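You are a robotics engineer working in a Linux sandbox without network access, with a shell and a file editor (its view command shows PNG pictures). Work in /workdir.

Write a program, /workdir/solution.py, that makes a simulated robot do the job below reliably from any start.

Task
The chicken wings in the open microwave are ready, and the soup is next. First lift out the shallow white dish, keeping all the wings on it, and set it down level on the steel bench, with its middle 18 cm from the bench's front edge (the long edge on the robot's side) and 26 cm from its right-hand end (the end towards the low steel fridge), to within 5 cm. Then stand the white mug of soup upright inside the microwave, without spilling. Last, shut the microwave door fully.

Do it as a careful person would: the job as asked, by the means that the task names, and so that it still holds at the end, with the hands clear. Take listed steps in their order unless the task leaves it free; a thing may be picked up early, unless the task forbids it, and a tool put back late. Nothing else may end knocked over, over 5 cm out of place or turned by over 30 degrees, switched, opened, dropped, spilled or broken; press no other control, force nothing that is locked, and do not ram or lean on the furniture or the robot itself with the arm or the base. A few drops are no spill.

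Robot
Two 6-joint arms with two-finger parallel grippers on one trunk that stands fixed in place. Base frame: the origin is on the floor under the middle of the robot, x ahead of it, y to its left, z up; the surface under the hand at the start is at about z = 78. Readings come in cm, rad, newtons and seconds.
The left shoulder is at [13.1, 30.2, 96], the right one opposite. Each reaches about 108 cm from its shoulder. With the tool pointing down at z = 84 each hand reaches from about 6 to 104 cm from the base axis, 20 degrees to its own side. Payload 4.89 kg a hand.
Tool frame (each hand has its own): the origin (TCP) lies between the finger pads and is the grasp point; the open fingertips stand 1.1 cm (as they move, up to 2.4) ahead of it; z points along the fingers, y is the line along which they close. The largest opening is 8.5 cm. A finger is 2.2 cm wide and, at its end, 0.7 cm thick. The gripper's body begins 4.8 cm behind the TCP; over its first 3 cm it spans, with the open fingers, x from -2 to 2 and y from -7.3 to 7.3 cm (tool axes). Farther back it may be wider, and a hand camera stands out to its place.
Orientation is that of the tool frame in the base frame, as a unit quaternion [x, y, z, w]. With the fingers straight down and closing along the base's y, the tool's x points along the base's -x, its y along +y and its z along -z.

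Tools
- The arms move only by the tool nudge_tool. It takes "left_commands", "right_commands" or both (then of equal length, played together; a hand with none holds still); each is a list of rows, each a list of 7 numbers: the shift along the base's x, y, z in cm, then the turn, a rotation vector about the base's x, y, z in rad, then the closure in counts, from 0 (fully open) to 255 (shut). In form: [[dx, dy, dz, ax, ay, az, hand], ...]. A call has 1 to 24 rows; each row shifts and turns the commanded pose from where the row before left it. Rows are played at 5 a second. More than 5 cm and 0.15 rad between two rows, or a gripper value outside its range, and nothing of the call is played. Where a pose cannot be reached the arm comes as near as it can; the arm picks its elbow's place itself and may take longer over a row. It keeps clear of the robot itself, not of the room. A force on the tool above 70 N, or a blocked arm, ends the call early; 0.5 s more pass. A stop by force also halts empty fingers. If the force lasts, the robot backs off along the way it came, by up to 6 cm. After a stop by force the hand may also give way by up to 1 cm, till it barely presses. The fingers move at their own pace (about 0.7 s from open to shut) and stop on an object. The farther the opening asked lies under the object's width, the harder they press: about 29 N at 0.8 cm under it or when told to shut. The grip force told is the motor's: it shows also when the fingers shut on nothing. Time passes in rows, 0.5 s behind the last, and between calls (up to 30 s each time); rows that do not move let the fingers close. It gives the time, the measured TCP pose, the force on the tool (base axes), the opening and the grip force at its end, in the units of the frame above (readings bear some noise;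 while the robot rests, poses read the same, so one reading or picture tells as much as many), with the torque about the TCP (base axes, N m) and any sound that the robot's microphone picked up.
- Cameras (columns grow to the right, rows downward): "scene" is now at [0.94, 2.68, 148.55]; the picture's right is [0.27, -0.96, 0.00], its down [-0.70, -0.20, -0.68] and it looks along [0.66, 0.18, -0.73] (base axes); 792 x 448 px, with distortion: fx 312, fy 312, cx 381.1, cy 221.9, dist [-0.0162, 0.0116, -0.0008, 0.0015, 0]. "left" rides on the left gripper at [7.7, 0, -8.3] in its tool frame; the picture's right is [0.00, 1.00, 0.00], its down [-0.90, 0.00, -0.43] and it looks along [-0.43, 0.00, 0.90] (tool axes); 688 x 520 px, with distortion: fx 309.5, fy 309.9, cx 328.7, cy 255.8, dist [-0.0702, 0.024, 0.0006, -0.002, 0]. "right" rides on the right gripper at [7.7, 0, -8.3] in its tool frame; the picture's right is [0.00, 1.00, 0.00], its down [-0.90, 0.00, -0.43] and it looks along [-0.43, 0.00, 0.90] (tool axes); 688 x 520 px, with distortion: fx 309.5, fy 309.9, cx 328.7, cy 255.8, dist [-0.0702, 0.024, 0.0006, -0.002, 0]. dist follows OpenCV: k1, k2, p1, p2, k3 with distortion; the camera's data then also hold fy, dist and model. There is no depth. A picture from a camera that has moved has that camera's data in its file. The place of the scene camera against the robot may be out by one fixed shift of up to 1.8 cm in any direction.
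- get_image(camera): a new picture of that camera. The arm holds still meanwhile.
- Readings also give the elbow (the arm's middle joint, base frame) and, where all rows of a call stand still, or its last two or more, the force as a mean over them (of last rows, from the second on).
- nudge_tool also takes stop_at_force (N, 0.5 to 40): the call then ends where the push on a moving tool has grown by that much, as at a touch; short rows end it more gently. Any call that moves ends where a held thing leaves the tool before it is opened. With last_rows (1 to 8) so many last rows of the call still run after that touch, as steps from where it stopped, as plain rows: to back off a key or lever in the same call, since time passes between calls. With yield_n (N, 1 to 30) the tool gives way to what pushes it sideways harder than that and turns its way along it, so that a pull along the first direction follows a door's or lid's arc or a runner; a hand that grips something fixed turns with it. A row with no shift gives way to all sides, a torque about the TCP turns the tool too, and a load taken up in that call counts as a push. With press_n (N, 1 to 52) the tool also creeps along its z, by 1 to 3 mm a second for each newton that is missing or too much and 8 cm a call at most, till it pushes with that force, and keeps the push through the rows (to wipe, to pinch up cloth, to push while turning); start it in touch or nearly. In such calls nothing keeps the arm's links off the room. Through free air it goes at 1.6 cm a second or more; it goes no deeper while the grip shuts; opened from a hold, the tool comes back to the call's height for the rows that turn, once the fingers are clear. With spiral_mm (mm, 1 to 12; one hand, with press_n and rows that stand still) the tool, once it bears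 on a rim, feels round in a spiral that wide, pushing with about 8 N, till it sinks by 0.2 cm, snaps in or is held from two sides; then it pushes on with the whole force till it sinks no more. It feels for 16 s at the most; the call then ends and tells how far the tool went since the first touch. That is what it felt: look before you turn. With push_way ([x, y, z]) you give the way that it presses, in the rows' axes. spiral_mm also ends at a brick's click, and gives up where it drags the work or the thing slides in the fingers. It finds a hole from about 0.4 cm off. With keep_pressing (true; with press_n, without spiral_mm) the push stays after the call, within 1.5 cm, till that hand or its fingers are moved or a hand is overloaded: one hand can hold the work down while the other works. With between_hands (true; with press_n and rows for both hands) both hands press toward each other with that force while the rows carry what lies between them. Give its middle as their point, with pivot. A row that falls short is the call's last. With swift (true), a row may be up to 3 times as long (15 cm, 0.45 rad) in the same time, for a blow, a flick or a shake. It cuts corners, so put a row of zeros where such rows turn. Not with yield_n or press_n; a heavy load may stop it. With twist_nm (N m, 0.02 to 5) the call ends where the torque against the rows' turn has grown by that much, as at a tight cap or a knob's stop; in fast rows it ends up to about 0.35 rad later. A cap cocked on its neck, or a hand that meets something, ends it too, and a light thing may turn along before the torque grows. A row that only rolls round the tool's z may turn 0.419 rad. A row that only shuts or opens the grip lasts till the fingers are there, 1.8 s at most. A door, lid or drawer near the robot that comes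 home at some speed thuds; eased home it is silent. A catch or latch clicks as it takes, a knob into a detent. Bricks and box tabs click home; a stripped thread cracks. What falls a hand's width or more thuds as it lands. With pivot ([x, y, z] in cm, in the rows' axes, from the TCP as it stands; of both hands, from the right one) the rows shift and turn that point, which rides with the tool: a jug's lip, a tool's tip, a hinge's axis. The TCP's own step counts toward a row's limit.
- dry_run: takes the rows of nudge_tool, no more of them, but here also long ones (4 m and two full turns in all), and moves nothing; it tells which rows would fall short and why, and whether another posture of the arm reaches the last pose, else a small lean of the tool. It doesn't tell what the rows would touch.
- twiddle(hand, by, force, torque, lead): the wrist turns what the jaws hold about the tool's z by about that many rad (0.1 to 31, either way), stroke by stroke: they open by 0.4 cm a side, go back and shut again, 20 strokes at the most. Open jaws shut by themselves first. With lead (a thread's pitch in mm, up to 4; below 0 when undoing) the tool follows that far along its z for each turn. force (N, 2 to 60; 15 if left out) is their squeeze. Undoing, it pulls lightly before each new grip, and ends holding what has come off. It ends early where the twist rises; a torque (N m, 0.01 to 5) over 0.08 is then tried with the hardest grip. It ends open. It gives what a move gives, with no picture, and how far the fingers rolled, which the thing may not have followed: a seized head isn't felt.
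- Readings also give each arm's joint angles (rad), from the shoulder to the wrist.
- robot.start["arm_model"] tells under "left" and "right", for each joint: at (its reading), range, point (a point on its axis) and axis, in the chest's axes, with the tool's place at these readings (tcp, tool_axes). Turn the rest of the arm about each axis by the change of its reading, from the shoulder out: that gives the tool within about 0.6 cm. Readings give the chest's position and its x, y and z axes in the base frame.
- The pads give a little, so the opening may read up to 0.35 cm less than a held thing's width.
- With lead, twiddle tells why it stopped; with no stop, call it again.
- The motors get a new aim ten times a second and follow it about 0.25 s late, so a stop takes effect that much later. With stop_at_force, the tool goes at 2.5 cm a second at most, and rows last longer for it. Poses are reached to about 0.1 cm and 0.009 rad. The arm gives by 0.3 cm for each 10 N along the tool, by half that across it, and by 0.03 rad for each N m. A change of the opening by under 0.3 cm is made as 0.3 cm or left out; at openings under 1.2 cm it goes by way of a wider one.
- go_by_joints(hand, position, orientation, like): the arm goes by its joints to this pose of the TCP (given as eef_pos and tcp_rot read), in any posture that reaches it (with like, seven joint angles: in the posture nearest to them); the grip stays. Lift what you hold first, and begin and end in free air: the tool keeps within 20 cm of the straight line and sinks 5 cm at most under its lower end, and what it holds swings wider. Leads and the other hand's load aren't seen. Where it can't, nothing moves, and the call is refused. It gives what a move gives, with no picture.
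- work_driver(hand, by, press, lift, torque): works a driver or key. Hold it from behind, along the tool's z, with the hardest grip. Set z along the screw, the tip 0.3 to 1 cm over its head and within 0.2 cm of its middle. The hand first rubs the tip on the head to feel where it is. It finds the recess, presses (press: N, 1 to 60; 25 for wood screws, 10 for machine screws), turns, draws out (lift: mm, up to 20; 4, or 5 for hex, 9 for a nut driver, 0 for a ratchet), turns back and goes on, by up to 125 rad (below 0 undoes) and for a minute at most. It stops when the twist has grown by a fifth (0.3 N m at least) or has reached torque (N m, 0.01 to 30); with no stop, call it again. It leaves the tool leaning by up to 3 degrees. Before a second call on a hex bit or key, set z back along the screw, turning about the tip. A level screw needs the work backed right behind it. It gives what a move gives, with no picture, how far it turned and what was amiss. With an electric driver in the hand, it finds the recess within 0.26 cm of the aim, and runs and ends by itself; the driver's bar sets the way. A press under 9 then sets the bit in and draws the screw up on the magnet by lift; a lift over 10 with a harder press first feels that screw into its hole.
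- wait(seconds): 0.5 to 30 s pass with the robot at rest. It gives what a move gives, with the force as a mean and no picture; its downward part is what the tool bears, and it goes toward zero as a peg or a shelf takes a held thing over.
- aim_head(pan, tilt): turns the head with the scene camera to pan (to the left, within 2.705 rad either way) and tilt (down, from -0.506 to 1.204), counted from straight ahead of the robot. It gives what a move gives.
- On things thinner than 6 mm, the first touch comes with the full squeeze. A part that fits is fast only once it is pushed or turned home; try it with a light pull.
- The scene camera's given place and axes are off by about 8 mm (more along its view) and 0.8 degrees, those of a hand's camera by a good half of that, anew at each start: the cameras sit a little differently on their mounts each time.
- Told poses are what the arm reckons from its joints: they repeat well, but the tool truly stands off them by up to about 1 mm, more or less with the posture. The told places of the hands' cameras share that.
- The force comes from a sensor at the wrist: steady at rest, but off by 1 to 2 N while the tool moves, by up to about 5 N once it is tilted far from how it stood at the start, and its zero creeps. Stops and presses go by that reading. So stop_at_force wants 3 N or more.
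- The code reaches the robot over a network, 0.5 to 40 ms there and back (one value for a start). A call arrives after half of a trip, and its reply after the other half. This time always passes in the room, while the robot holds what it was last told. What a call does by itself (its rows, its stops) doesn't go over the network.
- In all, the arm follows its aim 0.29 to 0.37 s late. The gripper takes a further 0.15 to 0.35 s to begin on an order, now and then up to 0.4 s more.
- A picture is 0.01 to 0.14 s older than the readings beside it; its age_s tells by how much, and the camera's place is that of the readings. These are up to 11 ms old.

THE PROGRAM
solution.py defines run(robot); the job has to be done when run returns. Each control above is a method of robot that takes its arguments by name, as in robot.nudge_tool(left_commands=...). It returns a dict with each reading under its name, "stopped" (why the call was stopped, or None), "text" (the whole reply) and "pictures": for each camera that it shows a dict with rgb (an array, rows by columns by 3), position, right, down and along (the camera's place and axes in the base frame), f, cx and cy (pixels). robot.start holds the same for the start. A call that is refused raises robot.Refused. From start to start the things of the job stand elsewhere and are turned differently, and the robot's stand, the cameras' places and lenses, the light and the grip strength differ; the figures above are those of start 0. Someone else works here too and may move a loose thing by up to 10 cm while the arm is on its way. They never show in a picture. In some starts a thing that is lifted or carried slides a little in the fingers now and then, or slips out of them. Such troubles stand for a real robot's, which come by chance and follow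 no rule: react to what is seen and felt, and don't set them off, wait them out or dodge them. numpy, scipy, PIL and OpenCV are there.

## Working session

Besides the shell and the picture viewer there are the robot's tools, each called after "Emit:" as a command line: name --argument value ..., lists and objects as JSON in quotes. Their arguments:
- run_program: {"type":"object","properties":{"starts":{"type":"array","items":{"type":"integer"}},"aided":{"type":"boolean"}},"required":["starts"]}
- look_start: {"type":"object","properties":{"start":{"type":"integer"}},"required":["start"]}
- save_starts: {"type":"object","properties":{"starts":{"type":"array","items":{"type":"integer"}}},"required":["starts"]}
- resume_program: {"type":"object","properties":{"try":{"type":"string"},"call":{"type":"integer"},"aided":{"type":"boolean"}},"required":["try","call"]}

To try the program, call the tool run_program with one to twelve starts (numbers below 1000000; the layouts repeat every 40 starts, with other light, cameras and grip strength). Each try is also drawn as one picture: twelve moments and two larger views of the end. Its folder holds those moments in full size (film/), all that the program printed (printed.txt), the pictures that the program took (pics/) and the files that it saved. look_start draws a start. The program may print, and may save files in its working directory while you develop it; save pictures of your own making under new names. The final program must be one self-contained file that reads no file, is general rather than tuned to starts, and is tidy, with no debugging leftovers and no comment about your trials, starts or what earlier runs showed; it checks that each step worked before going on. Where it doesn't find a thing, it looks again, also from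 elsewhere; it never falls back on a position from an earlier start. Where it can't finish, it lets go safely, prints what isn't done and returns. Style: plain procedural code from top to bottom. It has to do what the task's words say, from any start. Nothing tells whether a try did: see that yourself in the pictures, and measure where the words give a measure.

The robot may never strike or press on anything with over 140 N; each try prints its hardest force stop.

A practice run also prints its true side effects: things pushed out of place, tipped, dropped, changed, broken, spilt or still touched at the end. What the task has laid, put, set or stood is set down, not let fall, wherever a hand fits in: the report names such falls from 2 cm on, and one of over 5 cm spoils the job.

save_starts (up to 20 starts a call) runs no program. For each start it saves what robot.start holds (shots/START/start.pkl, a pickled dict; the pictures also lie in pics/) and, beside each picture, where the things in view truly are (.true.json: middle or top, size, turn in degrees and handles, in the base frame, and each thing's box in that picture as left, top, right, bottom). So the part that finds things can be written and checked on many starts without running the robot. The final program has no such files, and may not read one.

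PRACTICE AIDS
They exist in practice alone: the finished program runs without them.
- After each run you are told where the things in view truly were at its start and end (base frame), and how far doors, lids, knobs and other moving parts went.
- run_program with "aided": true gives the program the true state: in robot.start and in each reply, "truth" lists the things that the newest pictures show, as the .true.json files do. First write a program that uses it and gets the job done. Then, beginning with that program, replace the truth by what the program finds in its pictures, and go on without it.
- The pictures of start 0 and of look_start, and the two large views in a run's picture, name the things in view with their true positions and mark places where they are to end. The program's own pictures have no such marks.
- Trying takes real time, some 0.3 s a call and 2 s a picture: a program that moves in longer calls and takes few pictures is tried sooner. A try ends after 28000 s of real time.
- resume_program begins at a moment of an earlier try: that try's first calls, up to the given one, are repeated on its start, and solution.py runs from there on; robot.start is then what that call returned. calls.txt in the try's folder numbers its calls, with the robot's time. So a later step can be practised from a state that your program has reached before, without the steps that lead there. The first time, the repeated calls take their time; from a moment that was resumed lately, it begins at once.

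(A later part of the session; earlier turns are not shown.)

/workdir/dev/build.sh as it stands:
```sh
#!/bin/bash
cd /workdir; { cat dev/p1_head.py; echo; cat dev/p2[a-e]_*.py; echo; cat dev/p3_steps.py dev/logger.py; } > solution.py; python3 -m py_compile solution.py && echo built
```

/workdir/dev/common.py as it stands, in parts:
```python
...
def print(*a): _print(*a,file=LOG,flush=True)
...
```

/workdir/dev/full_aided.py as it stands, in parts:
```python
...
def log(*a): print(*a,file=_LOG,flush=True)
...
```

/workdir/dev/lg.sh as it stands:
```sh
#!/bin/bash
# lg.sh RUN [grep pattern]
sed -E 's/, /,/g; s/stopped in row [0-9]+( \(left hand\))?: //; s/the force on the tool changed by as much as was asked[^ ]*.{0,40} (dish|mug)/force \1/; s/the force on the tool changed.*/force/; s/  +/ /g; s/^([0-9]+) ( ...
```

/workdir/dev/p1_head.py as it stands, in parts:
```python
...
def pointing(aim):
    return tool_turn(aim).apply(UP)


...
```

```bash
cd /workdir && cat dev/logger.py; bash dev/build.sh
```

```text
import pickle, inspect
_LOG=open('log.txt','w'); _T={}
def log(*a): print(*a,file=_LOG,flush=True)
def _r(x): return None if x is None else np.round(np.array(x,float),2).tolist()
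_run=run
def _wings(l):
    T=l.get('truth') or []; d=[t for t in T if t['name']=='wing dish']; out=[]
    for t in T:
        if 'chick' in t['name'] and d:
            q=from_frame([0,0,0,-d[0]['yaw']-90],np.array(t['centre'])-d[0]['centre'])
            out.append(f"{t['size'][0]}:({q[0]:.1f} {q[1]:.1f} {q[2]:.1f})/{t['tilt']}")
    return ' '.join(out)
class _Spy:
    def __init__(s,r): s.r=r; s.start=r.start; s.Refused=r.Refused; s.n=0; s.p=0; s.last=r.start; _T.update({t['name']:t for t in r.start.get('truth') or []})
    def __getattr__(s,k):
        def f(**kw):
            l=getattr(s.r,k)(**kw); s.n+=1
            tr={t['name']:t for t in l.get('truth') or []}; _T.update(tr)
            st=inspect.stack(0)
            who=[x.function for x in st[1:6] if x.function not in('play','<genexpr>','glide','look')][:2]
            if k=='get_image':
                s.p+=1; name=st[2].frame.f_locals.get('what',who[0]).replace('the ','').replace(' ','_').replace("'",'')[:18]
                pickle.dump(dict(l['pictures'][kw['camera']],truth=dict(_T),tcp=s.last['left_eef_pos'],quat=s.last['left_tcp_rot'],width=s.last['left_gripper_width'],mount=st[1].frame.f_locals['rig'].mount),open(f'{s.p:02d}_{name}.pkl','wb'))
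                log(s.n,'PIC',s.p,name); return l
            s.last=l
            log(s.n,'/'.join(who),l['time'],'p',l['left_eef_pos'],'F',l['left_ft_force'],'w',l['left_gripper_width'],'gf',l['left_finger_force'],('STOP '+l['stopped'][:90]) if l['stopped'] else '',l.get('heard') or '',
                *[f"{n[-4:]}{tr[n]['centre']}{tr[n]['yaw']:.0f}/{tr[n]['tilt']}" for n in('wing dish','mug') if n in tr],*(['wt',_wings(l)] if tr else []))
            return l
        return f
def _watch(name):
    g=globals()[name]
    def f(*a,**k):
        DBG.clear(); r=g(*a,**k); t=None
        if _T and r is not None:
            if 'mug' in name and 'mug' in _T: m=_T['mug']; t=r-at_height(np.array(m['centre'])-1.9*heading(m['yaw']),m['centre'][2]-4.7)
            if 'dish' in name and 'wing dish' in _T: t=r-_T['wing dish']['centre']+1.4*UP
            if 'handle' in name: t=wrap(r-_T['mug']['yaw'])
            if 'gap' in name: t=r-_T['wing dish']['yaw']-90
        x=[]
        if 'hv' in DBG: v=DBG['hv']; x=[v.max(),v[abs(wrap(np.arange(360)-v.argmax()))>30].max()]
        if 'votes' in DBG: x=[DBG['votes'].max()]
        if 'best' in DBG: x=[DBG['best'][0]]
        log('   SEE',name,_r(r),*(['err',_r(t)] if t is not None else []),'q',_r([DBG[k] for k in('share','vote') if k in DBG]+x),*([_r(DBG['foot'])] if r is None and 'foot' in DBG else []))
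        return r
    globals()[name]=f
for _n in 'find_oven find_mount_error find_bench find_dish_rim find_mug_rim find_gap find_handle find_free_spot find_door_angle'.split(): _watch(_n)
def run(robot): _run(_Spy(robot))
built
```

Emit:
run_program --starts '[259,258,255]' --aided true

```text
start 259: the program ran to its end; ended at 384 s after 153 calls; force stops 0; side effects: none; picture: runs/051_start259/film.png
truly, at the start (base frame, cm): wing dish middle [111.3, 41.4, 96.7], turned -90.0 degrees; prep bench top [59.5, 53.0, 78.0], turned -90.0 degrees; mug middle [31.2, 50.3, 82.7], turned -178.0 degrees; microwave door middle [75.4, 62.3, 108.2], turned to 85.0 degrees (shut 0.0, open 105.0); dial middle [64.0, -5.0, 82.8], turned to 0.0 degrees (shut 0.0, open 355.0); kitchen timer middle [64.0, -5.0, 79.7], turned -110.0 degrees
truly, at the end (base frame, cm): wing dish middle [43.8, 16.4, 79.4], turned -77.0 degrees; prep bench top [59.5, 53.0, 78.0], turned -90.0 degrees; mug middle [106.7, 40.7, 100.1], turned 97.0 degrees; microwave door middle [96.9, 42.3, 108.2], turned to 0.0 degrees (shut 0.0, open 105.0); defrost key middle [96.0, 17.8, 114.8], slid to -0.0 (shut 0.0, open 0.2); half power key middle [96.0, 17.8, 112.8], slid to -0.0 (shut 0.0, open 0.2); number one key middle [96.0, 15.5, 114.1], slid to -0.0 (shut 0.0, open 0.2); medium power key middle [96.0, 17.8, 110.7], slid to -0.0 (shut 0.0, open 0.2); full power key middle [96.0, 17.8, 108.7], slid to -0.0 (shut 0.0, open 0.2); number two key middle [96.0, 13.3, 114.1], slid to -0.0 (shut 0.0, open 0.2); number three key middle [96.0, 15.5, 110.6], slid to -0.0 (shut 0.0, open 0.2); number four key middle [96.0, 13.3, 110.6], slid to -0.0 (shut 0.0, open 0.2);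 time key middle [96.0, 17.8, 105.9], slid to -0.0 (shut 0.0, open 0.2); number five key middle [96.0, 15.5, 107.1], slid to -0.0 (shut 0.0, open 0.2); number six key middle [96.0, 13.3, 107.1], slid to -0.0 (shut 0.0, open 0.2); stop key middle [96.0, 17.8, 103.1], slid to -0.0 (shut 0.0, open 0.2)
truly, parts that move: microwave door turns from 0 (shut) to 105 (open) degrees: 85 at the start, -0 to 85 on the way, 0 at the end; dial turns from 0 (shut) to 355 (open) degrees: 0 at the start, 0 to 0 on the way, 0 at the end; defrost key slides from 0 (shut) to 2 (open) mm: -0 at the start, -0 to -0 on the way, -0 at the end; half power key slides from 0 (shut) to 2 (open) mm: -0 at the start, -0 to -0 on the way, -0 at the end; medium power key slides from 0 (shut) to 2 (open) mm: -0 at the start, -0 to -0 on the way, -0 at the end; full power key slides from 0 (shut) to 2 (open) mm: -0 at the start, -0 to -0 on the way, -0 at the end; number one key slides from 0 (shut) to 2 (open) mm: -0 at the start, -0 to -0 on the way, -0 at the end; number three key slides from 0 (shut) to 2 (open) mm: -0 at the start, -0 to -0 on the way, -0 at the end
Done: the dish is on the bench, the mug is in the microwave, the door is shut.

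start 258: the program ran to its end; ended at 285 s after 105 calls; force stops 0; side effects: none; picture: runs/051_start258/film.png
truly, at the start (base frame, cm): wing dish middle [111.3, 36.4, 96.7], turned -90.0 degrees; prep bench top [59.5, 48.0, 78.0], turned -90.0 degrees; mug middle [40.6, 28.2, 82.7], turned -93.0 degrees; microwave door middle [75.4, 57.3, 108.2], turned to 85.0 degrees (shut 0.0, open 105.0)
truly, at the end (base frame, cm): wing dish middle [42.7, 9.8, 79.4], turned -85.0 degrees; prep bench top [59.5, 48.0, 78.0], turned -90.0 degrees; mug middle [106.8, 34.7, 100.1], turned 98.0 degrees; microwave top [118.9, 38.8, 95.3], turned -90.0 degrees; microwave door middle [96.9, 37.3, 108.2], turned to 0.0 degrees (shut 0.0, open 105.0); defrost key middle [96.0, 12.8, 114.8], slid to -0.0 (shut 0.0, open 0.2); half power key middle [96.0, 12.8, 112.8], slid to -0.0 (shut 0.0, open 0.2); number one key middle [96.0, 10.5, 114.1], slid to -0.0 (shut 0.0, open 0.2); medium power key middle [96.0, 12.8, 110.7], slid to -0.0 (shut 0.0, open 0.2); full power key middle [96.0, 12.8, 108.7], slid to -0.0 (shut 0.0, open 0.2); number two key middle [96.0, 8.3, 114.1], slid to -0.0 (shut 0.0, open 0.2); number three key middle [96.0, 10.5, 110.6], slid to -0.0 (shut 0.0, open 0.2); number four key middle [96.0, 8.3, 110.6], slid to -0.0 (shut 0.0, open 0.2); time key middle [96.0, 12.8, 105.9], slid to -0.0 (shut 0.0, open 0.2); number five key middle [96.0, 10.5, 107.1], slid to -0.0 (shut 0.0, open 0.2); number six key middle [96.0, 8.3, 107.1], slid to -0.0 (shut 0.0, open 0.2)
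truly, parts that move: microwave door turns from 0 (shut) to 105 (open) degrees: 85 at the start, -0 to 85 on the way, 0 at the end; defrost key slides from 0 (shut) to 2 (open) mm: -0 at the start, -0 to -0 on the way, -0 at the end; half power key slides from 0 (shut) to 2 (open) mm: -0 at the start, -0 to -0 on the way, -0 at the end; medium power key slides from 0 (shut) to 2 (open) mm: -0 at the start, -0 to -0 on the way, -0 at the end; full power key slides from 0 (shut) to 2 (open) mm: -0 at the start, -0 to -0 on the way, -0 at the end; number one key slides from 0 (shut) to 2 (open) mm: -0 at the start, -0 to -0 on the way, -0 at the end; time key slides from 0 (shut) to 2 (open) mm: -0 at the start, -0 to -0 on the way, -0 at the end; number three key slides from 0 (shut) to 2 (open) mm: -0 at the start, -0 to -0 on the way, -0 at the end
Done: the dish is on the bench, the mug is in the microwave, the door is shut.

start 255: the program ran to its end; ended at 345 s after 128 calls; force stops 0; side effects: none; picture: runs/051_start255/film.png
truly, at the start (base frame, cm): wing dish middle [111.3, 31.4, 96.7], turned -90.0 degrees; prep bench top [59.5, 43.0, 78.0], turned -90.0 degrees; mug middle [40.2, 24.5, 82.7], turned 118.0 degrees; microwave door middle [75.4, 52.3, 108.2], turned to 85.0 degrees (shut 0.0, open 105.0)
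truly, at the end (base frame, cm): wing dish middle [43.7, 4.8, 79.4], turned -91.0 degrees; prep bench top [59.5, 43.0, 78.0], turned -90.0 degrees; mug middle [107.0, 29.4, 100.1], turned 98.0 degrees; microwave top [118.9, 33.8, 95.3], turned -90.0 degrees; microwave door middle [96.9, 32.3, 108.2], turned to 0.0 degrees (shut 0.0, open 105.0); defrost key middle [96.0, 7.8, 114.8], slid to -0.0 (shut 0.0, open 0.2); half power key middle [96.0, 7.8, 112.8], slid to -0.0 (shut 0.0, open 0.2); number one key middle [96.0, 5.5, 114.1], slid to -0.0 (shut 0.0, open 0.2); medium power key middle [96.0, 7.8, 110.7], slid to -0.0 (shut 0.0, open 0.2); number two key middle [96.0, 3.3, 114.1], slid to -0.0 (shut 0.0, open 0.2); full power key middle [96.0, 7.8, 108.7], slid to -0.0 (shut 0.0, open 0.2); number three key middle [96.0, 5.5, 110.6], slid to -0.0 (shut 0.0, open 0.2); number four key middle [96.0, 3.3, 110.6], slid to -0.0 (shut 0.0, open 0.2); time key middle [96.0, 7.8, 105.9], slid to -0.0 (shut 0.0, open 0.2); number five key middle [96.0, 5.5, 107.1], slid to -0.0 (shut 0.0, open 0.2); number six key middle [96.0, 3.3, 107.1], slid to -0.0 (shut 0.0, open 0.2)
truly, parts that move: microwave door turns from 0 (shut) to 105 (open) degrees: 85 at the start, -0 to 85 on the way, 0 at the end; half power key slides from 0 (shut) to 2 (open) mm: -0 at the start, -0 to -0 on the way, -0 at the end; defrost key slides from 0 (shut) to 2 (open) mm: -0 at the start, -0 to -0 on the way, -0 at the end; medium power key slides from 0 (shut) to 2 (open) mm: -0 at the start, -0 to -0 on the way, -0 at the end; full power key slides from 0 (shut) to 2 (open) mm: -0 at the start, -0 to -0 on the way, -0 at the end; number one key slides from 0 (shut) to 2 (open) mm: -0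 at the start, -0 to -0 on the way, -0 at the end; time key slides from 0 (shut) to 2 (open) mm: -0 at the start, -0 to -0 on the way, -0 at the end; number three key slides from 0 (shut) to 2 (open) mm: -0 at the start, -0 to -0 on the way, -0 at the end
Done: the dish is on the bench, the mug is in the microwave, the door is shut.
```

```bash
cd /workdir && cp dev/solution_v4.py solution.py; bash dev/lg.sh 051_start259 | sed -n 12,95p | cut -c1-230
```

```text
9 PIC 4 benchs_corner
 SEE find_bench [24.24,-9.81,78.0,0.48] q [0.8,0.8]
10 look_for/look_at_dish_in_oven 21.3 p [86.28,38.78,110.37] F [-1.1,0.7,-0.2] w 8.52 gf 0.0 dish[111.3,41.4,96.7]-90/0 mug[31.2,50.3,82.7]-178/0 wt 7.9:(-6.8 -2.8 0.8)/0 7.5:(-3.4 -1.6 0.6)/0
11 PIC 5 dish_in_microwave
 SEE find_dish_rim [111.02,41.14,96.04] err [-0.28,-0.26,0.74] q [0.68]
 SEE find_gap -7.32 err -7.32 q []
12 drag_dish_out 23.7 p [97.8,38.1,103.46] F [-1.3,0.8,0.1] w 1.68 gf 0.1 dish[111.3,41.4,96.7]-90/0 mug[31.2,50.3,82.7]-178/0 wt 7.9:(-6.8 -2.8 0.8)/0 7.5:(-3.4 -1.6 0.6)/0 7.6:(-4.1 5.0 0.7)/0 7.6:(0.0 0.2 0.9)/0 7.7:(1.0 -6.3 0
13 PIC 6 dish_is_at
 SEE find_dish_rim [111.09,41.12,95.9] err [-0.21,-0.28,0.6] q [0.6]
14 feel:drag_dish_out 28.9 p [100.84,38.8,98.07] F [-4.4,0.6,5.2] w 1.68 gf 0.1 dish[111.3,41.4,96.7]-90/0 mug[31.2,50.3,82.7]-178/0 wt 7.9:(-6.3 -2.7 0.8)/0 7.5:(-3.3 -1.6 0.6)/0 7.6:(-4.1 5.0 0.7)/0 7.6:(0.0 0.2 0.9)/0 7.7:(1.0 
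15 set_fingers:drag_dish_out 30.4 p [100.84,38.8,98.07] F [-4.0,0.7,5.4] w 1.68 gf 0.2 dish[111.3,41.4,96.7]-90/0 mug[31.2,50.3,82.7]-178/0 wt 7.9:(-6.3 -2.7 0.8)/0 7.5:(-3.2 -1.6 0.6)/0 7.6:(-4.1 5.0 0.7)/0 7.6:(0.0 0.2 0.9)/0 7.
16 drag_dish_out 31.5 p [98.63,38.25,102.14] F [-1.1,0.9,-0.3] w 1.68 gf 0.1 dish[111.3,41.4,96.7]-90/0 mug[31.2,50.3,82.7]-178/0 wt 7.9:(-6.3 -2.7 0.8)/0 7.5:(-3.2 -1.6 0.6)/0 7.6:(-4.1 5.0 0.7)/0 7.6:(0.0 0.2 0.9)/0 7.7:(1.0 -6.
17 look_for/look_at_dish_in_oven 33.3 p [86.26,38.76,110.46] F [-1.1,0.9,-0.2] w 8.52 gf 0.0 dish[111.3,41.4,96.7]-90/0 mug[31.2,50.3,82.7]-178/0 wt 7.9:(-6.3 -2.7 0.8)/0
18 PIC 7 dish_in_microwave
 SEE find_dish_rim [110.98,41.16,96.07] err [-0.32,-0.24,0.77] q [0.68]
 SEE find_gap -7.32 err -7.32 q []
19 drag_dish_out 35.7 p [97.8,38.16,103.49] F [-1.6,1.2,0.3] w 1.68 gf 0.0 dish[111.3,41.4,96.7]-90/0 mug[31.2,50.3,82.7]-178/0 wt 7.9:(-6.3 -2.7 0.8)/0 7.5:(-3.2 -1.6 0.6)/0 7.6:(-4.1 5.0 0.7)/0 7.6:(0.0 0.2 0.9)/0 7.7:(1.0 -6.3 
20 feel:drag_dish_out 40.7 p [100.58,38.77,98.06] F [-3.5,0.9,4.2] w 1.68 gf 0.2 dish[111.3,41.4,96.7]-90/0 mug[31.2,50.3,82.7]-178/0 wt 7.9:(-6.3 -2.7 0.8)/0 7.5:(-3.2 -1.6 0.6)/0 7.6:(-4.1 5.0 0.7)/0 7.6:(0.0 0.2 0.9)/0 7.7:(1.0
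21 set_fingers:drag_dish_out 42.2 p [100.58,38.77,98.06] F [-3.5,0.9,4.3] w 1.68 gf 0.1 dish[111.3,41.4,96.7]-90/0 mug[31.2,50.3,82.7]-178/0 wt 7.9:(-6.3 -2.7 0.8)/0 7.5:(-3.2 -1.6 0.6)/0 7.6:(-4.1 5.0 0.7)/0 7.6:(0.0 0.2 0.9)/0 7
22 drag_dish_out 43.3 p [98.35,38.26,102.25] F [-1.0,0.8,-0.3] w 1.68 gf 0.0 dish[111.3,41.4,96.7]-90/0 mug[31.2,50.3,82.7]-178/0 wt 7.9:(-6.3 -2.7 0.8)/0 7.5:(-3.2 -1.6 0.6)/0 7.6:(-4.1 5.0 0.7)/0 7.6:(0.0 0.2 0.9)/0 7.7:(1.0 -6.
23 look_for/look_at_dish_in_oven 45.2 p [86.16,38.72,110.38] F [-1.2,1.2,-0.2] w 8.52 gf 0.1 dish[111.3,41.4,96.7]-90/0 mug[31.2,50.3,82.7]-178/0 wt 7.9:(-6.3 -2.7 0.8)/0
24 PIC 8 dish_in_microwave
 SEE find_dish_rim [111.02,41.15,96.08] err [-0.28,-0.25,0.78] q [0.7]
 SEE find_gap -6.32 err -6.32 q []
25 drag_dish_out 47.5 p [97.91,38.13,103.51] F [-1.6,1.0,0.4] w 1.76 gf 0.0 dish[111.3,41.4,96.7]-90/0 mug[31.2,50.3,82.7]-178/0 wt 7.9:(-6.3 -2.7 0.8)/0 7.5:(-3.2 -1.6 0.6)/0 7.6:(-4.1 5.0 0.7)/0 7.6:(0.0 0.2 0.9)/0 7.7:(1.0 -6.3
26 feel:drag_dish_out 52.6 p [100.7,38.8,98.08] F [-3.9,-0.1,4.4] w 1.76 gf 0.9 dish[111.3,41.4,96.7]-90/0 mug[31.2,50.3,82.7]-178/0 wt 7.9:(-6.3 -2.7 0.8)/0 7.5:(-3.2 -1.6 0.6)/0 7.6:(-4.1 5.0 0.7)/0 7.6:(0.0 0.2 0.9)/0 7.7:(1.0 
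27 set_fingers:drag_dish_out 54.1 p [100.7,38.8,98.08] F [-3.8,-0.2,4.4] w 1.76 gf 0.0 dish[111.3,41.4,96.7]-90/0 mug[31.2,50.3,82.7]-178/0 wt 7.9:(-6.3 -2.7 0.8)/0 7.5:(-3.2 -1.6 0.6)/0 7.6:(-4.1 5.0 0.7)/0 7.6:(0.0 0.2 0.9)/0 7.
28 drag_dish_out 55.2 p [98.42,38.29,102.24] F [-0.9,0.9,-0.4] w 1.76 gf 0.0 dish[111.3,41.4,96.7]-90/0 mug[31.2,50.3,82.7]-178/0 wt 7.9:(-6.3 -2.7 0.8)/0 7.5:(-3.2 -1.6 0.6)/0 7.6:(-4.1 5.0 0.7)/0 7.6:(0.0 0.2 0.9)/0 7.7:(1.0 -6.
29 look_for/look_at_dish_in_oven 57.0 p [86.31,38.76,110.41] F [-1.1,0.7,0.0] w 8.52 gf 0.1 dish[111.3,41.4,96.7]-90/0 mug[31.2,50.3,82.7]-178/0 wt 7.9:(-6.3 -2.7 0.8)/0
30 PIC 9 dish_in_microwave
 SEE find_dish_rim [111.02,41.14,96.05] err [-0.28,-0.26,0.75] q [0.66]
 SEE find_gap -8.32 err -8.32 q []
31 drag_dish_out 59.4 p [97.83,38.11,103.45] F [-1.3,1.0,0.0] w 1.76 gf 0.1 dish[111.3,41.4,96.7]-90/0 mug[31.2,50.3,82.7]-178/0 wt 7.9:(-6.3 -2.7 0.8)/0 7.5:(-3.2 -1.6 0.6)/0 7.6:(-4.1 5.0 0.7)/0 7.6:(0.0 0.2 0.9)/0 7.7:(1.0 -6.3
32 feel:drag_dish_out 64.5 p [100.85,38.77,98.1] F [-4.6,1.0,5.3] w 1.76 gf 0.3 dish[111.3,41.4,96.7]-90/0 mug[31.2,50.3,82.7]-178/0 wt 7.9:(-6.3 -2.7 0.8)/0 7.5:(-3.2 -1.6 0.6)/0 7.6:(-4.1 5.0 0.7)/0 7.6:(0.0 0.2 0.9)/0 7.7:(1.0 
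33 set_fingers:drag_dish_out 66.0 p [100.85,38.77,98.1] F [-4.3,0.7,5.5] w 1.76 gf 0.3 dish[111.3,41.4,96.7]-90/0 mug[31.2,50.3,82.7]-178/0 wt 7.9:(-6.3 -2.7 0.8)/0 7.5:(-3.2 -1.6 0.6)/0 7.6:(-4.1 5.0 0.7)/0 7.6:(0.0 0.2 0.9)/0 7.
34 drag_dish_out 67.0 p [98.66,38.28,102.17] F [-1.2,0.6,0.0] w 1.76 gf 0.2 dish[111.3,41.4,96.7]-90/0 mug[31.2,50.3,82.7]-178/0 wt 7.9:(-6.3 -2.7 0.8)/0 7.5:(-3.2 -1.6 0.6)/0 7.6:(-4.1 5.0 0.7)/0 7.6:(0.0 0.2 0.9)/0 7.7:(1.0 -6.3
35 look_for/look_at_dish_in_oven 68.9 p [86.24,38.72,110.49] F [-1.0,1.3,0.1] w 8.52 gf 0.0 dish[111.3,41.4,96.7]-90/0 mug[31.2,50.3,82.7]-178/0 wt 7.9:(-6.3 -2.7 0.8)/0
36 PIC 10 dish_in_microwave
 SEE find_dish_rim [111.06,41.14,96.0] err [-0.24,-0.26,0.7] q [0.69]
 SEE find_gap -5.32 err -5.32 q []
37 drag_dish_out 71.3 p [97.89,38.09,103.44] F [-1.4,1.0,-0.1] w 1.64 gf 0.0 dish[111.3,41.4,96.7]-90/0 mug[31.2,50.3,82.7]-178/0 wt 7.9:(-6.3 -2.7 0.8)/0 7.5:(-3.2 -1.6 0.6)/0 7.6:(-4.1 5.0 0.7)/0 7.6:(0.0 0.2 0.9)/0 7.7:(1.0 -6.
38 feel:drag_dish_out 76.4 p [100.61,38.8,98.06] F [-4.0,1.3,5.9] w 1.64 gf 0.1 dish[111.3,41.4,96.7]-90/0 mug[31.2,50.3,82.7]-178/0 wt 7.9:(-6.3 -2.7 0.8)/0 7.5:(-3.2 -1.6 0.6)/0 7.6:(-4.1 5.0 0.7)/0 7.6:(0.0 0.2 0.9)/0 7.7:(1.0 
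39 set_fingers:drag_dish_out 77.8 p [100.61,38.8,98.06] F [-4.0,1.2,6.3] w 1.64 gf 0.1 dish[111.3,41.4,96.7]-90/0 mug[31.2,50.3,82.7]-178/0 wt 7.9:(-6.3 -2.7 0.8)/0 7.5:(-3.2 -1.6 0.6)/0 7.6:(-4.1 5.0 0.7)/0 7.6:(0.0 0.2 0.9)/0 7.
40 drag_dish_out 78.9 p [98.37,38.27,102.06] F [-1.0,0.8,0.0] w 1.64 gf 0.1 dish[111.3,41.4,96.7]-90/0 mug[31.2,50.3,82.7]-178/0 wt 7.9:(-6.3 -2.7 0.8)/0 7.5:(-3.2 -1.6 0.6)/0 7.6:(-4.1 5.0 0.7)/0 7.6:(0.0 0.2 0.9)/0 7.7:(1.0 -6.3
41 look_for/look_at_dish_in_oven 80.8 p [86.3,38.71,110.43] F [-0.7,1.2,0.1] w 8.52 gf 0.0 dish[111.3,41.4,96.7]-90/0 mug[31.2,50.3,82.7]-178/0 wt 7.9:(-6.3 -2.7 0.8)/0
42 PIC 11 dish_in_microwave
 SEE find_dish_rim [111.05,41.14,96.04] err [-0.25,-0.26,0.74] q [0.69]
 SEE find_gap -5.32 err -5.32 q []
43 drag_dish_out 83.1 p [97.83,38.11,103.5] F [-1.6,1.2,0.4] w 1.68 gf 0.0 dish[111.3,41.4,96.7]-90/0 mug[31.2,50.3,82.7]-178/0 wt 7.9:(-6.3 -2.7 0.8)/0 7.5:(-3.2 -1.6 0.6)/0 7.6:(-4.1 5.0 0.7)/0 7.6:(0.0 0.2 0.9)/0 7.7:(1.0 -6.3 
44 feel:drag_dish_out 88.2 p [100.88,38.8,98.06] F [-3.5,-0.2,4.8] w 1.64 gf 0.1 dish[111.3,41.4,96.7]-90/0 mug[31.2,50.3,82.7]-178/0 wt 7.9:(-6.3 -2.7 0.8)/0 7.5:(-3.2 -1.6 0.6)/0 7.6:(-4.1 5.0 0.7)/0 7.6:(0.0 0.2 0.9)/0 7.7:(1.0
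45 set_fingers:drag_dish_out 89.7 p [100.88,38.8,98.06] F [-3.7,-0.3,5.0] w 1.64 gf 0.0 dish[111.3,41.4,96.7]-90/0 mug[31.2,50.3,82.7]-178/0 wt 7.9:(-6.3 -2.7 0.8)/0 7.5:(-3.2 -1.6 0.6)/0 7.6:(-4.1 5.0 0.7)/0 7.6:(0.0 0.2 0.9)/0 7
46 drag_dish_out 90.9 p [98.64,38.26,102.26] F [-1.5,0.8,0.0] w 1.68 gf 0.1 dish[111.3,41.4,96.7]-90/0 mug[31.2,50.3,82.7]-178/0 wt 7.9:(-6.3 -2.7 0.8)/0 7.5:(-3.2 -1.6 0.6)/0 7.6:(-4.1 5.0 0.7)/0 7.6:(0.0 0.2 0.9)/0 7.7:(1.0 -6.3
47 look_for/look_at_dish_in_oven 92.8 p [86.27,38.75,110.36] F [-0.8,0.8,0.0] w 8.52 gf 0.1 dish[111.3,41.4,96.7]-90/0 mug[31.2,50.3,82.7]-178/0 wt 7.9:(-6.3 -2.7 0.8)/0
48 PIC 12 dish_in_microwave
 SEE find_dish_rim [111.11,41.16,95.99] err [-0.19,-0.24,0.69] q [0.7]
 SEE find_gap -7.32 err -7.32 q []
49 drag_dish_out 95.1 p [97.88,38.11,103.43] F [-1.4,0.8,0.1] w 1.72 gf 0.0 dish[111.3,41.4,96.7]-90/0 mug[31.2,50.3,82.7]-178/0 wt 7.9:(-6.3 -2.7 0.8)/0 7.5:(-3.2 -1.6 0.6)/0 7.6:(-4.1 5.0 0.7)/0 7.6:(0.0 0.2 0.9)/0 7.7:(1.0 -6.3
50 feel:drag_dish_out 100.2 p [100.91,38.86,98.09] F [-4.8,1.3,4.9] w 1.72 gf 0.0 dish[111.3,41.4,96.7]-90/0 mug[31.2,50.3,82.7]-178/0 wt 7.9:(-6.2 -2.7 0.8)/0 7.5:(-3.2 -1.6 0.6)/0 7.6:(-4.1 5.0 0.7)/0 7.6:(0.0 0.2 0.9)/0 7.7:(1.
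51 set_fingers:drag_dish_out 101.7 p [100.91,38.86,98.09] F [-4.8,1.1,4.8] w 1.72 gf 0.1 dish[111.3,41.4,96.7]-90/0 mug[31.2,50.3,82.7]-178/0 wt 7.9:(-6.2 -2.7 0.8)/0 7.5:(-3.2 -1.6 0.6)/0 7.6:(-4.1 5.0 0.7)/0 7.6:(0.0 0.2 0.9)/0 
52 drag_dish_out 102.8 p [98.7,38.34,102.15] F [-1.2,1.1,-0.2] w 1.72 gf 0.1 dish[111.3,41.4,96.7]-90/0 mug[31.2,50.3,82.7]-178/0 wt 7.9:(-6.2 -2.7 0.8)/0 7.5:(-3.2 -1.6 0.6)/0 7.6:(-4.1 5.0 0.7)/0 7.6:(0.0 0.2 0.9)/0 7.7:(1.0 -6.
53 look_for/look_at_dish_in_oven 104.6 p [86.2,38.73,110.39] F [-1.3,0.6,-0.1] w 8.52 gf 0.0 dish[111.3,41.4,96.7]-90/0 mug[31.2,50.3,82.7]-178/0 wt 7.9:(-6.2 -2.7 0.8)/0
54 PIC 13 dish_in_microwave
 SEE find_dish_rim [111.02,41.15,96.04] err [-0.28,-0.25,0.74] q [0.71]
 SEE find_gap -6.32 err -6.32 q []
55 drag_dish_out 107.0 p [97.88,38.14,103.52] F [-1.9,0.9,0.3] w 1.68 gf 0.1 dish[111.3,41.4,96.7]-90/0 mug[31.2,50.3,82.7]-178/0 wt 7.9:(-6.2 -2.7 0.8)/0 7.5:(-3.2 -1.6 0.6)/0 7.6:(-4.1 5.0 0.7)/0 7.6:(0.0 0.2 0.9)/0 7.7:(1.0 -6.
56 feel:drag_dish_out 112.0 p [100.65,38.84,98.08] F [-4.2,1.2,4.5] w 1.68 gf 0.0 dish[111.3,41.4,96.7]-90/0 mug[31.2,50.3,82.7]-178/0 wt 7.9:(-6.2 -2.7 0.8)/0 7.5:(-3.2 -1.6 0.6)/0 7.6:(-4.1 5.0 0.7)/0 7.6:(0.0 0.2 0.9)/0 7.7:(1.
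57 set_fingers:drag_dish_out 113.5 p [100.65,38.84,98.08] F [-4.2,1.4,4.9] w 1.68 gf 0.1 dish[111.3,41.4,96.7]-90/0 mug[31.2,50.3,82.7]-178/0 wt 7.9:(-6.2 -2.7 0.8)/0 7.5:(-3.2 -1.6 0.6)/0 7.6:(-4.1 5.0 0.7)/0 7.6:(0.0 0.2 0.9)/0 
58 drag_dish_out 114.6 p [98.41,38.29,102.25] F [-1.2,0.7,-0.1] w 1.68 gf 0.0 dish[111.3,41.4,96.7]-90/0 mug[31.2,50.3,82.7]-178/0 wt 7.9:(-6.2 -2.7 0.8)/0 7.5:(-3.2 -1.6 0.6)/0 7.6:(-4.1 5.0 0.7)/0 7.6:(0.0 0.2 0.9)/0 7.7:(1.0 -6
59 look_for/look_at_dish_in_oven 116.5 p [86.31,38.73,110.41] F [-1.2,0.9,0.0] w 8.52 gf 0.0 dish[111.3,41.4,96.7]-90/0 mug[31.2,50.3,82.7]-178/0 wt 7.9:(-6.2 -2.7 0.8)/0
60 PIC 14 dish_in_microwave
 SEE find_dish_rim [111.12,41.16,95.95] err [-0.18,-0.24,0.65] q [0.68]
 SEE find_gap -7.32 err -7.32 q []
61 drag_dish_out 118.8 p [97.9,38.13,103.42] F [-1.5,0.9,0.2] w 1.72 gf 0.1 dish[111.3,41.4,96.7]-90/0 mug[31.2,50.3,82.7]-178/0 wt 7.9:(-6.2 -2.7 0.8)/0 7.5:(-3.2 -1.6 0.6)/0 7.6:(-4.1 5.0 0.7)/0 7.6:(0.0 0.2 0.9)/0 7.7:(1.0 -6.3
62 feel:drag_dish_out 124.2 p [100.89,38.77,98.08] F [-1.2,0.8,1.4] w 1.72 gf 0.1 STOP force mug[31.2,50.3,82.7]-178/0 wt 7.9:(-6.2 -2.7 0.8)/0 7.5:(-3.2 -1.6 0.6)/0 7.6:(-4.1 5.0 0.7)/0 7.6:(0.0 0.2 0.9)/0 7.7:(1.0 -6.3 0.7)/0 7.
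63 set_fingers:drag_dish_out 127.0 p [100.83,38.75,97.95] F [-1.4,0.4,0.1] w 0.4 gf 19.1 dish[111.3,41.5,96.7]-89/0 mug[31.2,50.3,82.7]-178/0 wt 7.9:(-6.1 -2.6 0.8)/0 7.5:(-3.1 -1.5 0.6)/0 7.6:(-3.9 5.1 0.7)/0 7.6:(0.1 0.2 0.9)/0 
64 drag_dish_out 130.3 p [94.57,36.02,98.41] F [-0.2,1.9,-4.8] w 0.48 gf 20.1 dish[103.0,42.8,96.9]-65/1 mug[31.2,50.3,82.7]-178/0 wt 7.9:(-6.1 -2.7 1.0)/1 7.5:(-3.0 -1.6 0.7)/1 7.6:(-3.9 5.0 0.8)/1 7.6:(0.1 0.3 0.9)/1 7.7:(1.2 -6
65 set_fingers:drag_dish_out 133.1 p [94.58,36.04,98.36] F [-1.3,1.6,0.5] w 1.68 gf 0.1 dish[103.1,42.9,96.7]-65/0 mug[31.2,50.3,82.7]-178/0 wt 7.9:(-6.2 -2.7 0.8)/0 7.5:(-3.2 -1.6 0.6)/0 7.6:(-4.0 4.9 0.7)/0 7.6:(-0.0 0.2 0.9)/0 
66 drag_dish_out 134.1 p [92.72,34.65,102.76] F [-0.9,1.3,0.2] w 1.68 gf 0.0 dish[103.1,42.9,96.7]-65/0 mug[31.2,50.3,82.7]-178/0 wt 7.9:(-6.2 -2.7 0.8)/0 7.5:(-3.2 -1.6 0.6)/0 7.6:(-4.0 4.9 0.7)/0 7.6:(-0.0 0.2 0.9)/0 7.7:(1.0 -6
67 look_for/look_for_mug 137.4 p [64.54,29.95,110.57] F [-0.6,0.5,-0.1] w 8.52 gf 0.1 dish[103.1,42.9,96.7]-65/0 mug[31.2,50.3,82.7]-178/0 wt 
68 look_for/look_for_mug 140.7 p [36.44,25.05,118.46] F [0.2,-0.1,-0.3] w 8.52 gf 0.2 dish[103.1,42.9,96.7]-65/0 mug[31.2,50.3,82.7]-178/0 wt 
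69 PIC 15 mug
 SEE find_mug_rim [33.14,50.53,79.13] err [0.04,0.17,1.13] q [0.82]
70 look_for/look_at_dish_in_oven 146.4 p [86.33,38.74,110.44] F [-1.7,0.6,0.3] w 8.52 gf 0.1 dish[103.1,42.9,96.7]-65/0 mug[31.2,50.3,82.7]-178/0 wt 7.9:(-6.2 -2.7 0.8)/0 7.6:(-4.0 4.9 0.7)/0 7.5:(-3.2 -1.6 0.6)/0 7.6:(-0.0 0.2 0.
71 PIC 16 dish_in_microwave
```

```bash
cd /workdir && bash dev/lg.sh 051_start255 | sed -n 28,100p | sed 's/ wt .*//' | cut -c1-200
```

```text
21 PIC 7 mug
 SEE find_mug_rim [41.01,22.65,78.04] err [-0.08,-0.17,0.04] q [1.0]
22 look_for/stage_mug 45.2 p [60.66,21.85,111.27] F [-0.9,-0.5,0.4] w 8.52 gf 0.0 dish[103.8,31.3,96.7]-71/0 mug[40.2,24.5,82.7]118/0
23 PIC 8 a_free_spot_before
 SEE find_free_spot [71.91,23.82,78.0] q []
24 look_for/look_for_mug 47.8 p [36.54,15.0,118.41] F [0.0,0.0,0.1] w 8.52 gf 0.0 dish[103.8,31.3,96.7]-71/0 mug[40.2,24.5,82.7]118/0
25 PIC 9 mug
 SEE find_mug_rim [40.97,22.65,78.1] err [-0.12,-0.17,0.1] q [1.0]
26 look_at_mug_from_above 52.6 p [39.98,16.69,103.97] F [0.3,-0.3,0.3] w 8.52 gf 0.0 dish[103.8,31.3,96.7]-71/0 mug[40.2,24.5,82.7]118/0
27 PIC 10 look_at_mug_from_a
 SEE find_mug_rim [40.87,22.77,78.24] err [-0.22,-0.05,0.24] q [1.0]
 SEE find_handle 119.0 err 1.0 q [0.72,0.11]
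28 look_at_mug_from_above 58.0 p [40.44,19.78,99.16] F [-0.3,-0.3,0.5] w 8.52 gf 0.1 dish[103.8,31.3,96.7]-71/0 mug[40.2,24.5,82.7]118/0
29 look_at_mug_from_above 62.8 p [40.78,22.82,94.18] F [-0.2,-0.4,0.8] w 8.52 gf 0.1 dish[103.8,31.3,96.7]-71/0 mug[40.2,24.5,82.7]118/0
30 PIC 11 look_at_mug_from_a
 SEE find_mug_rim [41.05,22.9,78.05] err [-0.04,0.08,0.05] q [1.0]
31 grasp_mug 64.2 p [41.08,22.92,91.15] F [-0.1,-0.3,0.6] w 8.52 gf 0.1 dish[103.8,31.3,96.7]-71/0 mug[40.2,24.5,82.7]118/0
32 feel:grasp_mug 67.7 p [41.03,22.88,84.52] F [0.2,-0.4,0.4] w 8.52 gf 0.0 dish[103.8,31.3,96.7]-71/0 mug[40.2,24.5,82.7]118/0
33 set_fingers:grasp_mug 69.5 p [41.02,22.87,84.53] F [0.0,-0.5,0.1] w 7.72 gf 31.9 dish[103.8,31.3,96.7]-71/0 mug[40.2,24.5,82.7]118/0
34 carry_mug/grasp_mug 71.1 p [41.13,22.93,86.75] F [-0.3,-0.1,-4.6] w 7.72 gf 31.2 dish[103.8,31.3,96.7]-71/0 mug[40.2,24.6,85.0]118/1
35 carry_mug/stage_mug 72.8 p [41.1,23.97,86.71] F [-0.3,-1.0,-4.3] w 7.72 gf 31.6 dish[103.8,31.3,96.7]-71/0 mug[41.0,25.8,84.9]92/0
36 carry_mug/stage_mug 75.0 p [51.42,23.91,86.75] F [-0.5,-0.8,-3.9] w 7.72 gf 31.7 dish[103.8,31.3,96.7]-71/0 mug[51.3,25.7,85.0]92/0
37 carry_mug/stage_mug 77.0 p [61.62,23.84,86.74] F [-0.4,-0.9,-4.2] w 7.72 gf 31.4 dish[103.8,31.3,96.7]-71/0 mug[61.5,25.7,84.3]94/1
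38 carry_mug/stage_mug 79.2 p [71.96,23.84,86.81] F [-0.6,-0.8,-4.8] w 7.72 gf 31.8 dish[103.8,31.3,96.7]-71/0 mug[71.9,25.6,84.3]94/1
39 feel:stand_mug 81.5 p [71.99,23.83,85.2] F [-0.2,-0.6,-2.4] w 7.72 gf 31.7 STOP force mug[71.9,25.6,82.8]94/1
40 set_fingers:stand_mug 83.3 p [71.98,23.83,85.2] F [0.1,-0.6,0.1] w 8.52 gf 0.1 dish[103.8,31.3,96.7]-71/0 mug[71.9,25.6,82.7]94/0
41 draw_back 85.3 p [71.95,23.84,91.69] F [-0.4,-0.3,-0.2] w 8.52 gf 0.0 dish[103.8,31.3,96.7]-71/0 mug[71.9,25.6,82.7]94/0
42 draw_back 86.5 p [71.94,23.82,98.04] F [-0.1,-0.6,-0.2] w 8.52 gf 0.0 dish[103.8,31.3,96.7]-71/0 mug[71.9,25.6,82.7]94/0
43 look_for/look_at_dish_in_oven 90.6 p [79.3,25.76,104.12] F [-0.8,-0.4,-0.5] w 8.52 gf 0.1 dish[103.8,31.3,96.7]-71/0 mug[71.9,25.6,82.7]94/0
44 look_for/look_at_dish_in_oven 94.6 p [86.58,27.76,110.28] F [-1.4,0.2,0.3] w 8.52 gf 0.0 dish[103.8,31.3,96.7]-71/0 mug[71.9,25.6,82.7]94/0
45 PIC 12 dish_in_microwave
 SEE find_dish_rim [103.76,31.19,95.22] err [-0.04,-0.11,-0.08] q [0.91]
 SEE find_gap 9.73 err -9.27 q []
46 flip_wrist 99.8 p [63.8,9.61,108.61] F [-1.1,-1.1,0.9] w 8.52 gf 0.1 dish[103.8,31.3,96.7]-71/0 mug[71.9,25.6,82.7]94/0
47 flip_wrist 104.7 p [40.95,-8.61,106.96] F [-0.7,-0.9,0.7] w 8.52 gf 0.0 dish[103.8,31.3,96.7]-71/0 mug[71.9,25.6,82.7]94/0
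48 flip_wrist/take_dish_out 106.5 p [40.95,-8.64,127.42] F [-3.3,-1.2,-0.6] w 8.52 gf 0.2 dish[103.8,31.3,96.7]-71/0 mug[71.9,25.6,82.7]94/0
49 take_dish_out 111.1 p [54.78,5.6,118.86] F [-4.3,-0.8,0.7] w 8.52 gf 0.1 dish[103.8,31.3,96.7]-71/0 mug[71.9,25.6,82.7]94/0
50 take_dish_out 115.7 p [68.55,19.86,110.17] F [-3.9,0.4,-0.4] w 8.52 gf 0.1 dish[103.8,31.3,96.7]-71/0 mug[71.9,25.6,82.7]94/0
51 take_dish_out 117.5 p [81.25,26.51,109.27] F [-4.2,0.9,-0.1] w 8.52 gf 0.0 dish[103.8,31.3,96.7]-71/0 mug[71.9,25.6,82.7]94/0
52 PIC 13 dish_is_at
 SEE find_dish_rim [104.1,31.36,95.48] err [0.3,0.06,0.18] q [0.72]
53 clamp_dish 119.6 p [88.82,28.06,96.73] F [-4.3,0.6,0.0] w 4.45 gf 0.0 dish[103.8,31.3,96.7]-71/0 mug[71.9,25.6,82.7]94/0
54 feel:clamp_dish 123.2 p [94.63,29.26,96.75] F [-3.7,0.4,-0.1] w 4.45 gf 0.1 dish[103.8,31.3,96.7]-71/0 mug[71.9,25.6,82.7]94/0
55 clamp_dish 124.2 p [94.64,29.23,96.57] F [-4.4,0.8,0.4] w 4.45 gf 0.0 dish[103.8,31.3,96.7]-71/0 mug[71.9,25.6,82.7]94/0
56 set_fingers:clamp_dish 126.2 p [94.59,29.31,96.54] F [-5.3,2.9,0.5] w 2.68 gf 17.0 dish[103.8,31.3,96.8]-71/1 mug[71.9,25.6,82.7]94/0
57 clamp_dish/take_dish_out 129.1 p [94.71,29.33,99.41] F [-3.8,0.9,-6.4] w 3.08 gf 24.0 dish[104.0,31.4,99.8]-71/1 mug[71.9,25.6,82.7]94/0
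58 clamp_dish 131.9 p [94.63,29.31,96.63] F [-4.3,0.9,-5.4] w 2.83 gf 22.9 dish[103.9,31.2,96.7]-71/0 mug[71.9,25.6,82.7]94/0
59 set_fingers:clamp_dish 133.6 p [94.66,29.3,96.72] F [-4.2,0.6,0.0] w 4.39 gf 0.1 dish[103.9,31.2,96.7]-71/0 mug[71.9,25.6,82.7]94/0
60 clamp_dish 136.2 p [88.75,28.06,96.68] F [-3.7,0.6,-0.7] w 4.39 gf 0.1 dish[103.9,31.2,96.7]-71/0 mug[71.9,25.6,82.7]94/0
61 take_dish_out 138.8 p [68.62,19.8,110.18] F [-4.2,1.4,-0.3] w 4.39 gf 0.0 dish[103.9,31.2,96.7]-71/0 mug[71.9,25.6,82.7]94/0
62 flip_wrist 143.4 p [54.84,5.61,118.82] F [-3.5,-0.3,0.1] w 4.39 gf 0.0 dish[103.9,31.2,96.7]-71/0 mug[71.9,25.6,82.7]94/0
63 flip_wrist 148.1 p [40.95,-8.68,127.49] F [-3.6,-0.1,-0.2] w 4.39 gf 0.1 dish[103.9,31.2,96.7]-71/0 mug[71.9,25.6,82.7]94/0
64 flip_wrist/take_dish_out 149.9 p [40.95,-8.65,106.96] F [-1.2,-1.6,0.1] w 4.39 gf 0.1 dish[103.9,31.2,96.7]-71/0 mug[71.9,25.6,82.7]94/0
65 look_for/look_at_dish_in_oven 154.7 p [63.79,9.5,108.6] F [-1.6,-1.2,0.3] w 8.52 gf 0.0 dish[103.9,31.2,96.7]-71/0 mug[71.9,25.6,82.7]94/0
66 look_for/look_at_dish_in_oven 159.5 p [86.62,27.76,110.2] F [-1.4,-0.3,0.3] w 8.52 gf 0.1 dish[103.9,31.2,96.7]-71/0 mug[71.9,25.6,82.7]94/0
67 PIC 14 dish_in_microwave
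 SEE find_dish_rim [103.9,31.06,95.21] err [-0.0,-0.14,-0.09] q [0.93]
 SEE find_gap 9.73 err -9.27 q []
68 flip_wrist 164.9 p [63.81,9.56,108.57] F [-1.0,-0.5,1.2] w 8.52 gf 0.0 dish[103.9,31.2,96.7]-71/0 mug[71.9,25.6,82.7]94/0
69 flip_wrist 169.7 p [40.92,-8.62,107.01] F [-1.0,-1.0,0.4] w 8.52 gf 0.0 dish[103.9,31.2,96.7]-71/0 mug[71.9,25.6,82.7]94/0
70 flip_wrist/take_dish_out 171.5 p [40.99,-8.63,127.45] F [-3.3,-0.8,0.0] w 8.52 gf 0.0 dish[103.9,31.2,96.7]-71/0 mug[71.9,25.6,82.7]94/0
71 take_dish_out 176.1 p [54.71,5.58,118.78] F [-4.0,-0.4,0.2] w 8.52 gf 0.0 dish[103.9,31.2,96.7]-71/0 mug[71.9,25.6,82.7]94/0
72 take_dish_out 180.8 p [68.59,19.87,110.24] F [-4.5,0.5,-0.4] w 8.52 gf 0.0 dish[103.9,31.2,96.7]-71/0 mug[71.9,25.6,82.7]94/0
73 take_dish_out 182.6 p [81.4,26.36,109.16] F [-4.0,0.9,0.1] w 8.52 gf 0.0 dish[103.9,31.2,96.7]-71/0 mug[71.9,25.6,82.7]94/0
74 clamp_dish 184.4 p [88.9,27.96,96.74] F [-4.4,0.3,0.2] w 4.45 gf 0.0 dish[103.9,31.2,96.7]-71/0 mug[71.9,25.6,82.7]94/0
75 feel:clamp_dish 188.2 p [94.86,29.24,96.77] F [-4.3,0.7,-0.5] w 4.39 gf 0.1 dish[103.9,31.2,96.7]-71/0 mug[71.9,25.6,82.7]94/0
76 clamp_dish 189.2 p [94.77,29.19,96.58] F [-4.4,0.3,0.1] w 4.45 gf 0.1 dish[103.9,31.2,96.7]-71/0 mug[71.9,25.6,82.7]94/0
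77 set_fingers:clamp_dish 191.3 p [94.78,29.19,96.52] F [-3.6,0.6,-0.1] w 2.68 gf 17.8 dish[103.9,31.2,96.7]-71/1 mug[71.9,25.6,82.7]94/0
78 clamp_dish/take_dish_out 193.5 p [94.77,29.2,99.51] F [-4.7,0.2,-6.4] w 2.68 gf 18.6 dish[103.9,31.3,100.4]-71/5 mug[71.9,25.6,82.7]94/0
79 carry_dish/take_dish_out 198.7 p [33.91,6.43,99.5] F [-3.6,0.5,-6.3] w 2.68 gf 18.1 dish[43.1,4.9,100.3]-93/5 mug[71.9,25.6,82.7]94/0
80 lay_dish_down 201.4 p [33.88,6.49,88.53] F [-4.0,0.2,-5.8] w 2.68 gf 18.2 dish[43.1,5.0,89.3]-93/5 mug[71.9,25.6,82.7]94/0
81 lay_dish_down 203.6 p [33.89,6.42,84.99] F [-3.5,0.3,-5.4] w 2.68 gf 18.4 dish[43.0,5.0,83.0]-93/12 mug[71.9,25.6,82.7]94/0
82 feel:lay_dish_down 205.6 p [33.87,6.46,83.35] F [-3.7,0.2,-5.9] w 2.68 gf 18.0 dish[42.9,5.0,81.4]-93/12 mug[71.9,25.6,82.7]94/0
```

```bash
cd /workdir && python3 - <<'E'
import glob,re,numpy as np
Z={}
for f in sorted(glob.glob('runs/0[3-5]*/log.txt')):
    for l in open(f):
        if 'SEE find_dish_rim' in l and 'err' in l:
            e=eval(re.search(r'err (\[[^\]]*\])',l).group(1)); Z[f.split('start')[1].split('/')[0]]=e; break
E=np.array(list(Z.values())); print(len(E),E.mean(0).round(2),E.std(0).round(2),E.min(0),E.max(0))
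print(sorted(E[:,2]))
E
grep -n "1.5 \* pointing(aim), 7\|abs(floor - dish\[2\])" dev/p3_steps.py
```

```text
11 [-0.11 -0.04  0.06] [0.1  0.16 0.3 ] [-0.28 -0.26 -0.33] [0.11 0.33 0.74]
[np.float64(-0.33), np.float64(-0.32), np.float64(-0.18), np.float64(-0.06), np.float64(-0.01), np.float64(0.09), np.float64(0.1), np.float64(0.12), np.float64(0.12), np.float64(0.42), np.float64(0.74)]
18:    touched = feel(rig, dish + pinch + 1.5 * pointing(aim), 7)
20:    pinched = touched and abs(floor - dish[2]) < 1.2 and 0.15 < set_fingers(rig, 0) < 0.9
```

```bash
cd /workdir && python3 - <<'E'
p='dev/p3_steps.py'; s=open(p).read()
s=s.replace("dish + pinch + 1.5 * pointing(aim), 7)","dish + pinch + 2.5 * pointing(aim), 7, 0.33)")
s=s.replace("touched and abs(floor - dish[2]) < 1.2 and","touched and floor - dish[2] < 1.2 and")
open(p,'w').write(s)
E
cat > solution.py <<'E'
def run(robot):
    s=robot.start
    print({k:s[k] for k in ('time','left_eef_pos','left_ft_force','left_gripper_width','left_finger_force','stopped')}, s.get('heard'))
E
```

```text
(no output)
```

Emit:
resume_program --try "050_start258" --call 35 --aided true

```text
start 258: the program ran to its end; ended at 73 s after 0 calls; force stops 0; side effects: mug is still touched; picture: runs/052_start258/film.png
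truly, at the start (base frame, cm): wing dish middle [111.3, 36.4, 96.7], turned -90.0 degrees; prep bench top [59.5, 48.0, 78.0], turned -90.0 degrees; mug middle [40.6, 28.2, 82.7], turned -93.0 degrees; microwave door middle [75.4, 57.3, 108.2], turned to 85.0 degrees (shut 0.0, open 105.0)
truly, at the end (base frame, cm): wing dish middle [103.9, 36.7, 96.7], turned -68.0 degrees; prep bench top [59.5, 48.0, 78.0], turned -90.0 degrees; mug middle [40.4, 30.8, 84.8], turned 94.0 degrees; microwave top [118.9, 38.8, 95.3], turned -90.0 degrees; microwave door middle [75.4, 57.3, 108.2], turned to 85.0 degrees (shut 0.0, open 105.0); utensil drawer middle [42.5, 19.0, 66.7], slid to 0.0 (shut 0.0, open 36.0); microfibre cloth middle [59.5, 44.5, 78.3], its own corners [[51.4, 51.6, 78.1], [51.4, 51.0, 78.3], [51.8, 51.1, 78.4], [52.1, 51.4, 78.6]], 27% lying open; tongs middle [36.5, 65.5, 79.5], turned -90.0 degrees; side plate middle [80.5, 16.0, 79.0], turned -90.0 degrees
truly, parts that move: microwave door turns from 0 (shut) to 105 (open) degrees: 85 at the start, 85 to 85 on the way, 85 at the end; defrost key slides from 0 (shut) to 2 (open) mm: -0 at the start, -0 to -0 on the way, -0 at the end; half power key slides from 0 (shut) to 2 (open) mm: -0 at the start, -0 to -0 on the way, -0 at the end; medium power key slides from 0 (shut) to 2 (open) mm: -0 at the start, -0 to -0 on the way, -0 at the end; full power key slides from 0 (shut) to 2 (open) mm: -0 at the start, -0 to -0 on the way, -0 at the end; number one key slides from 0 (shut) to 2 (open) mm: -0 at the start, -0 to -0 on the way, -0 at the end; time key slides from 0 (shut) to 2 (open) mm: -0 at the start, -0 to -0 on the way, -0 at the end; number three key slides from 0 (shut) to 2 (open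) mm: -0 at the start, -0 to -0 on the way, -0 at the end
{'time': 72.6, 'left_eef_pos': [40.52, 29.07, 86.52], 'left_ft_force': [-0.4, 0.7, -4.4], 'left_gripper_width': 7.68, 'left_finger_force': 43.6, 'stopped': None} None
```

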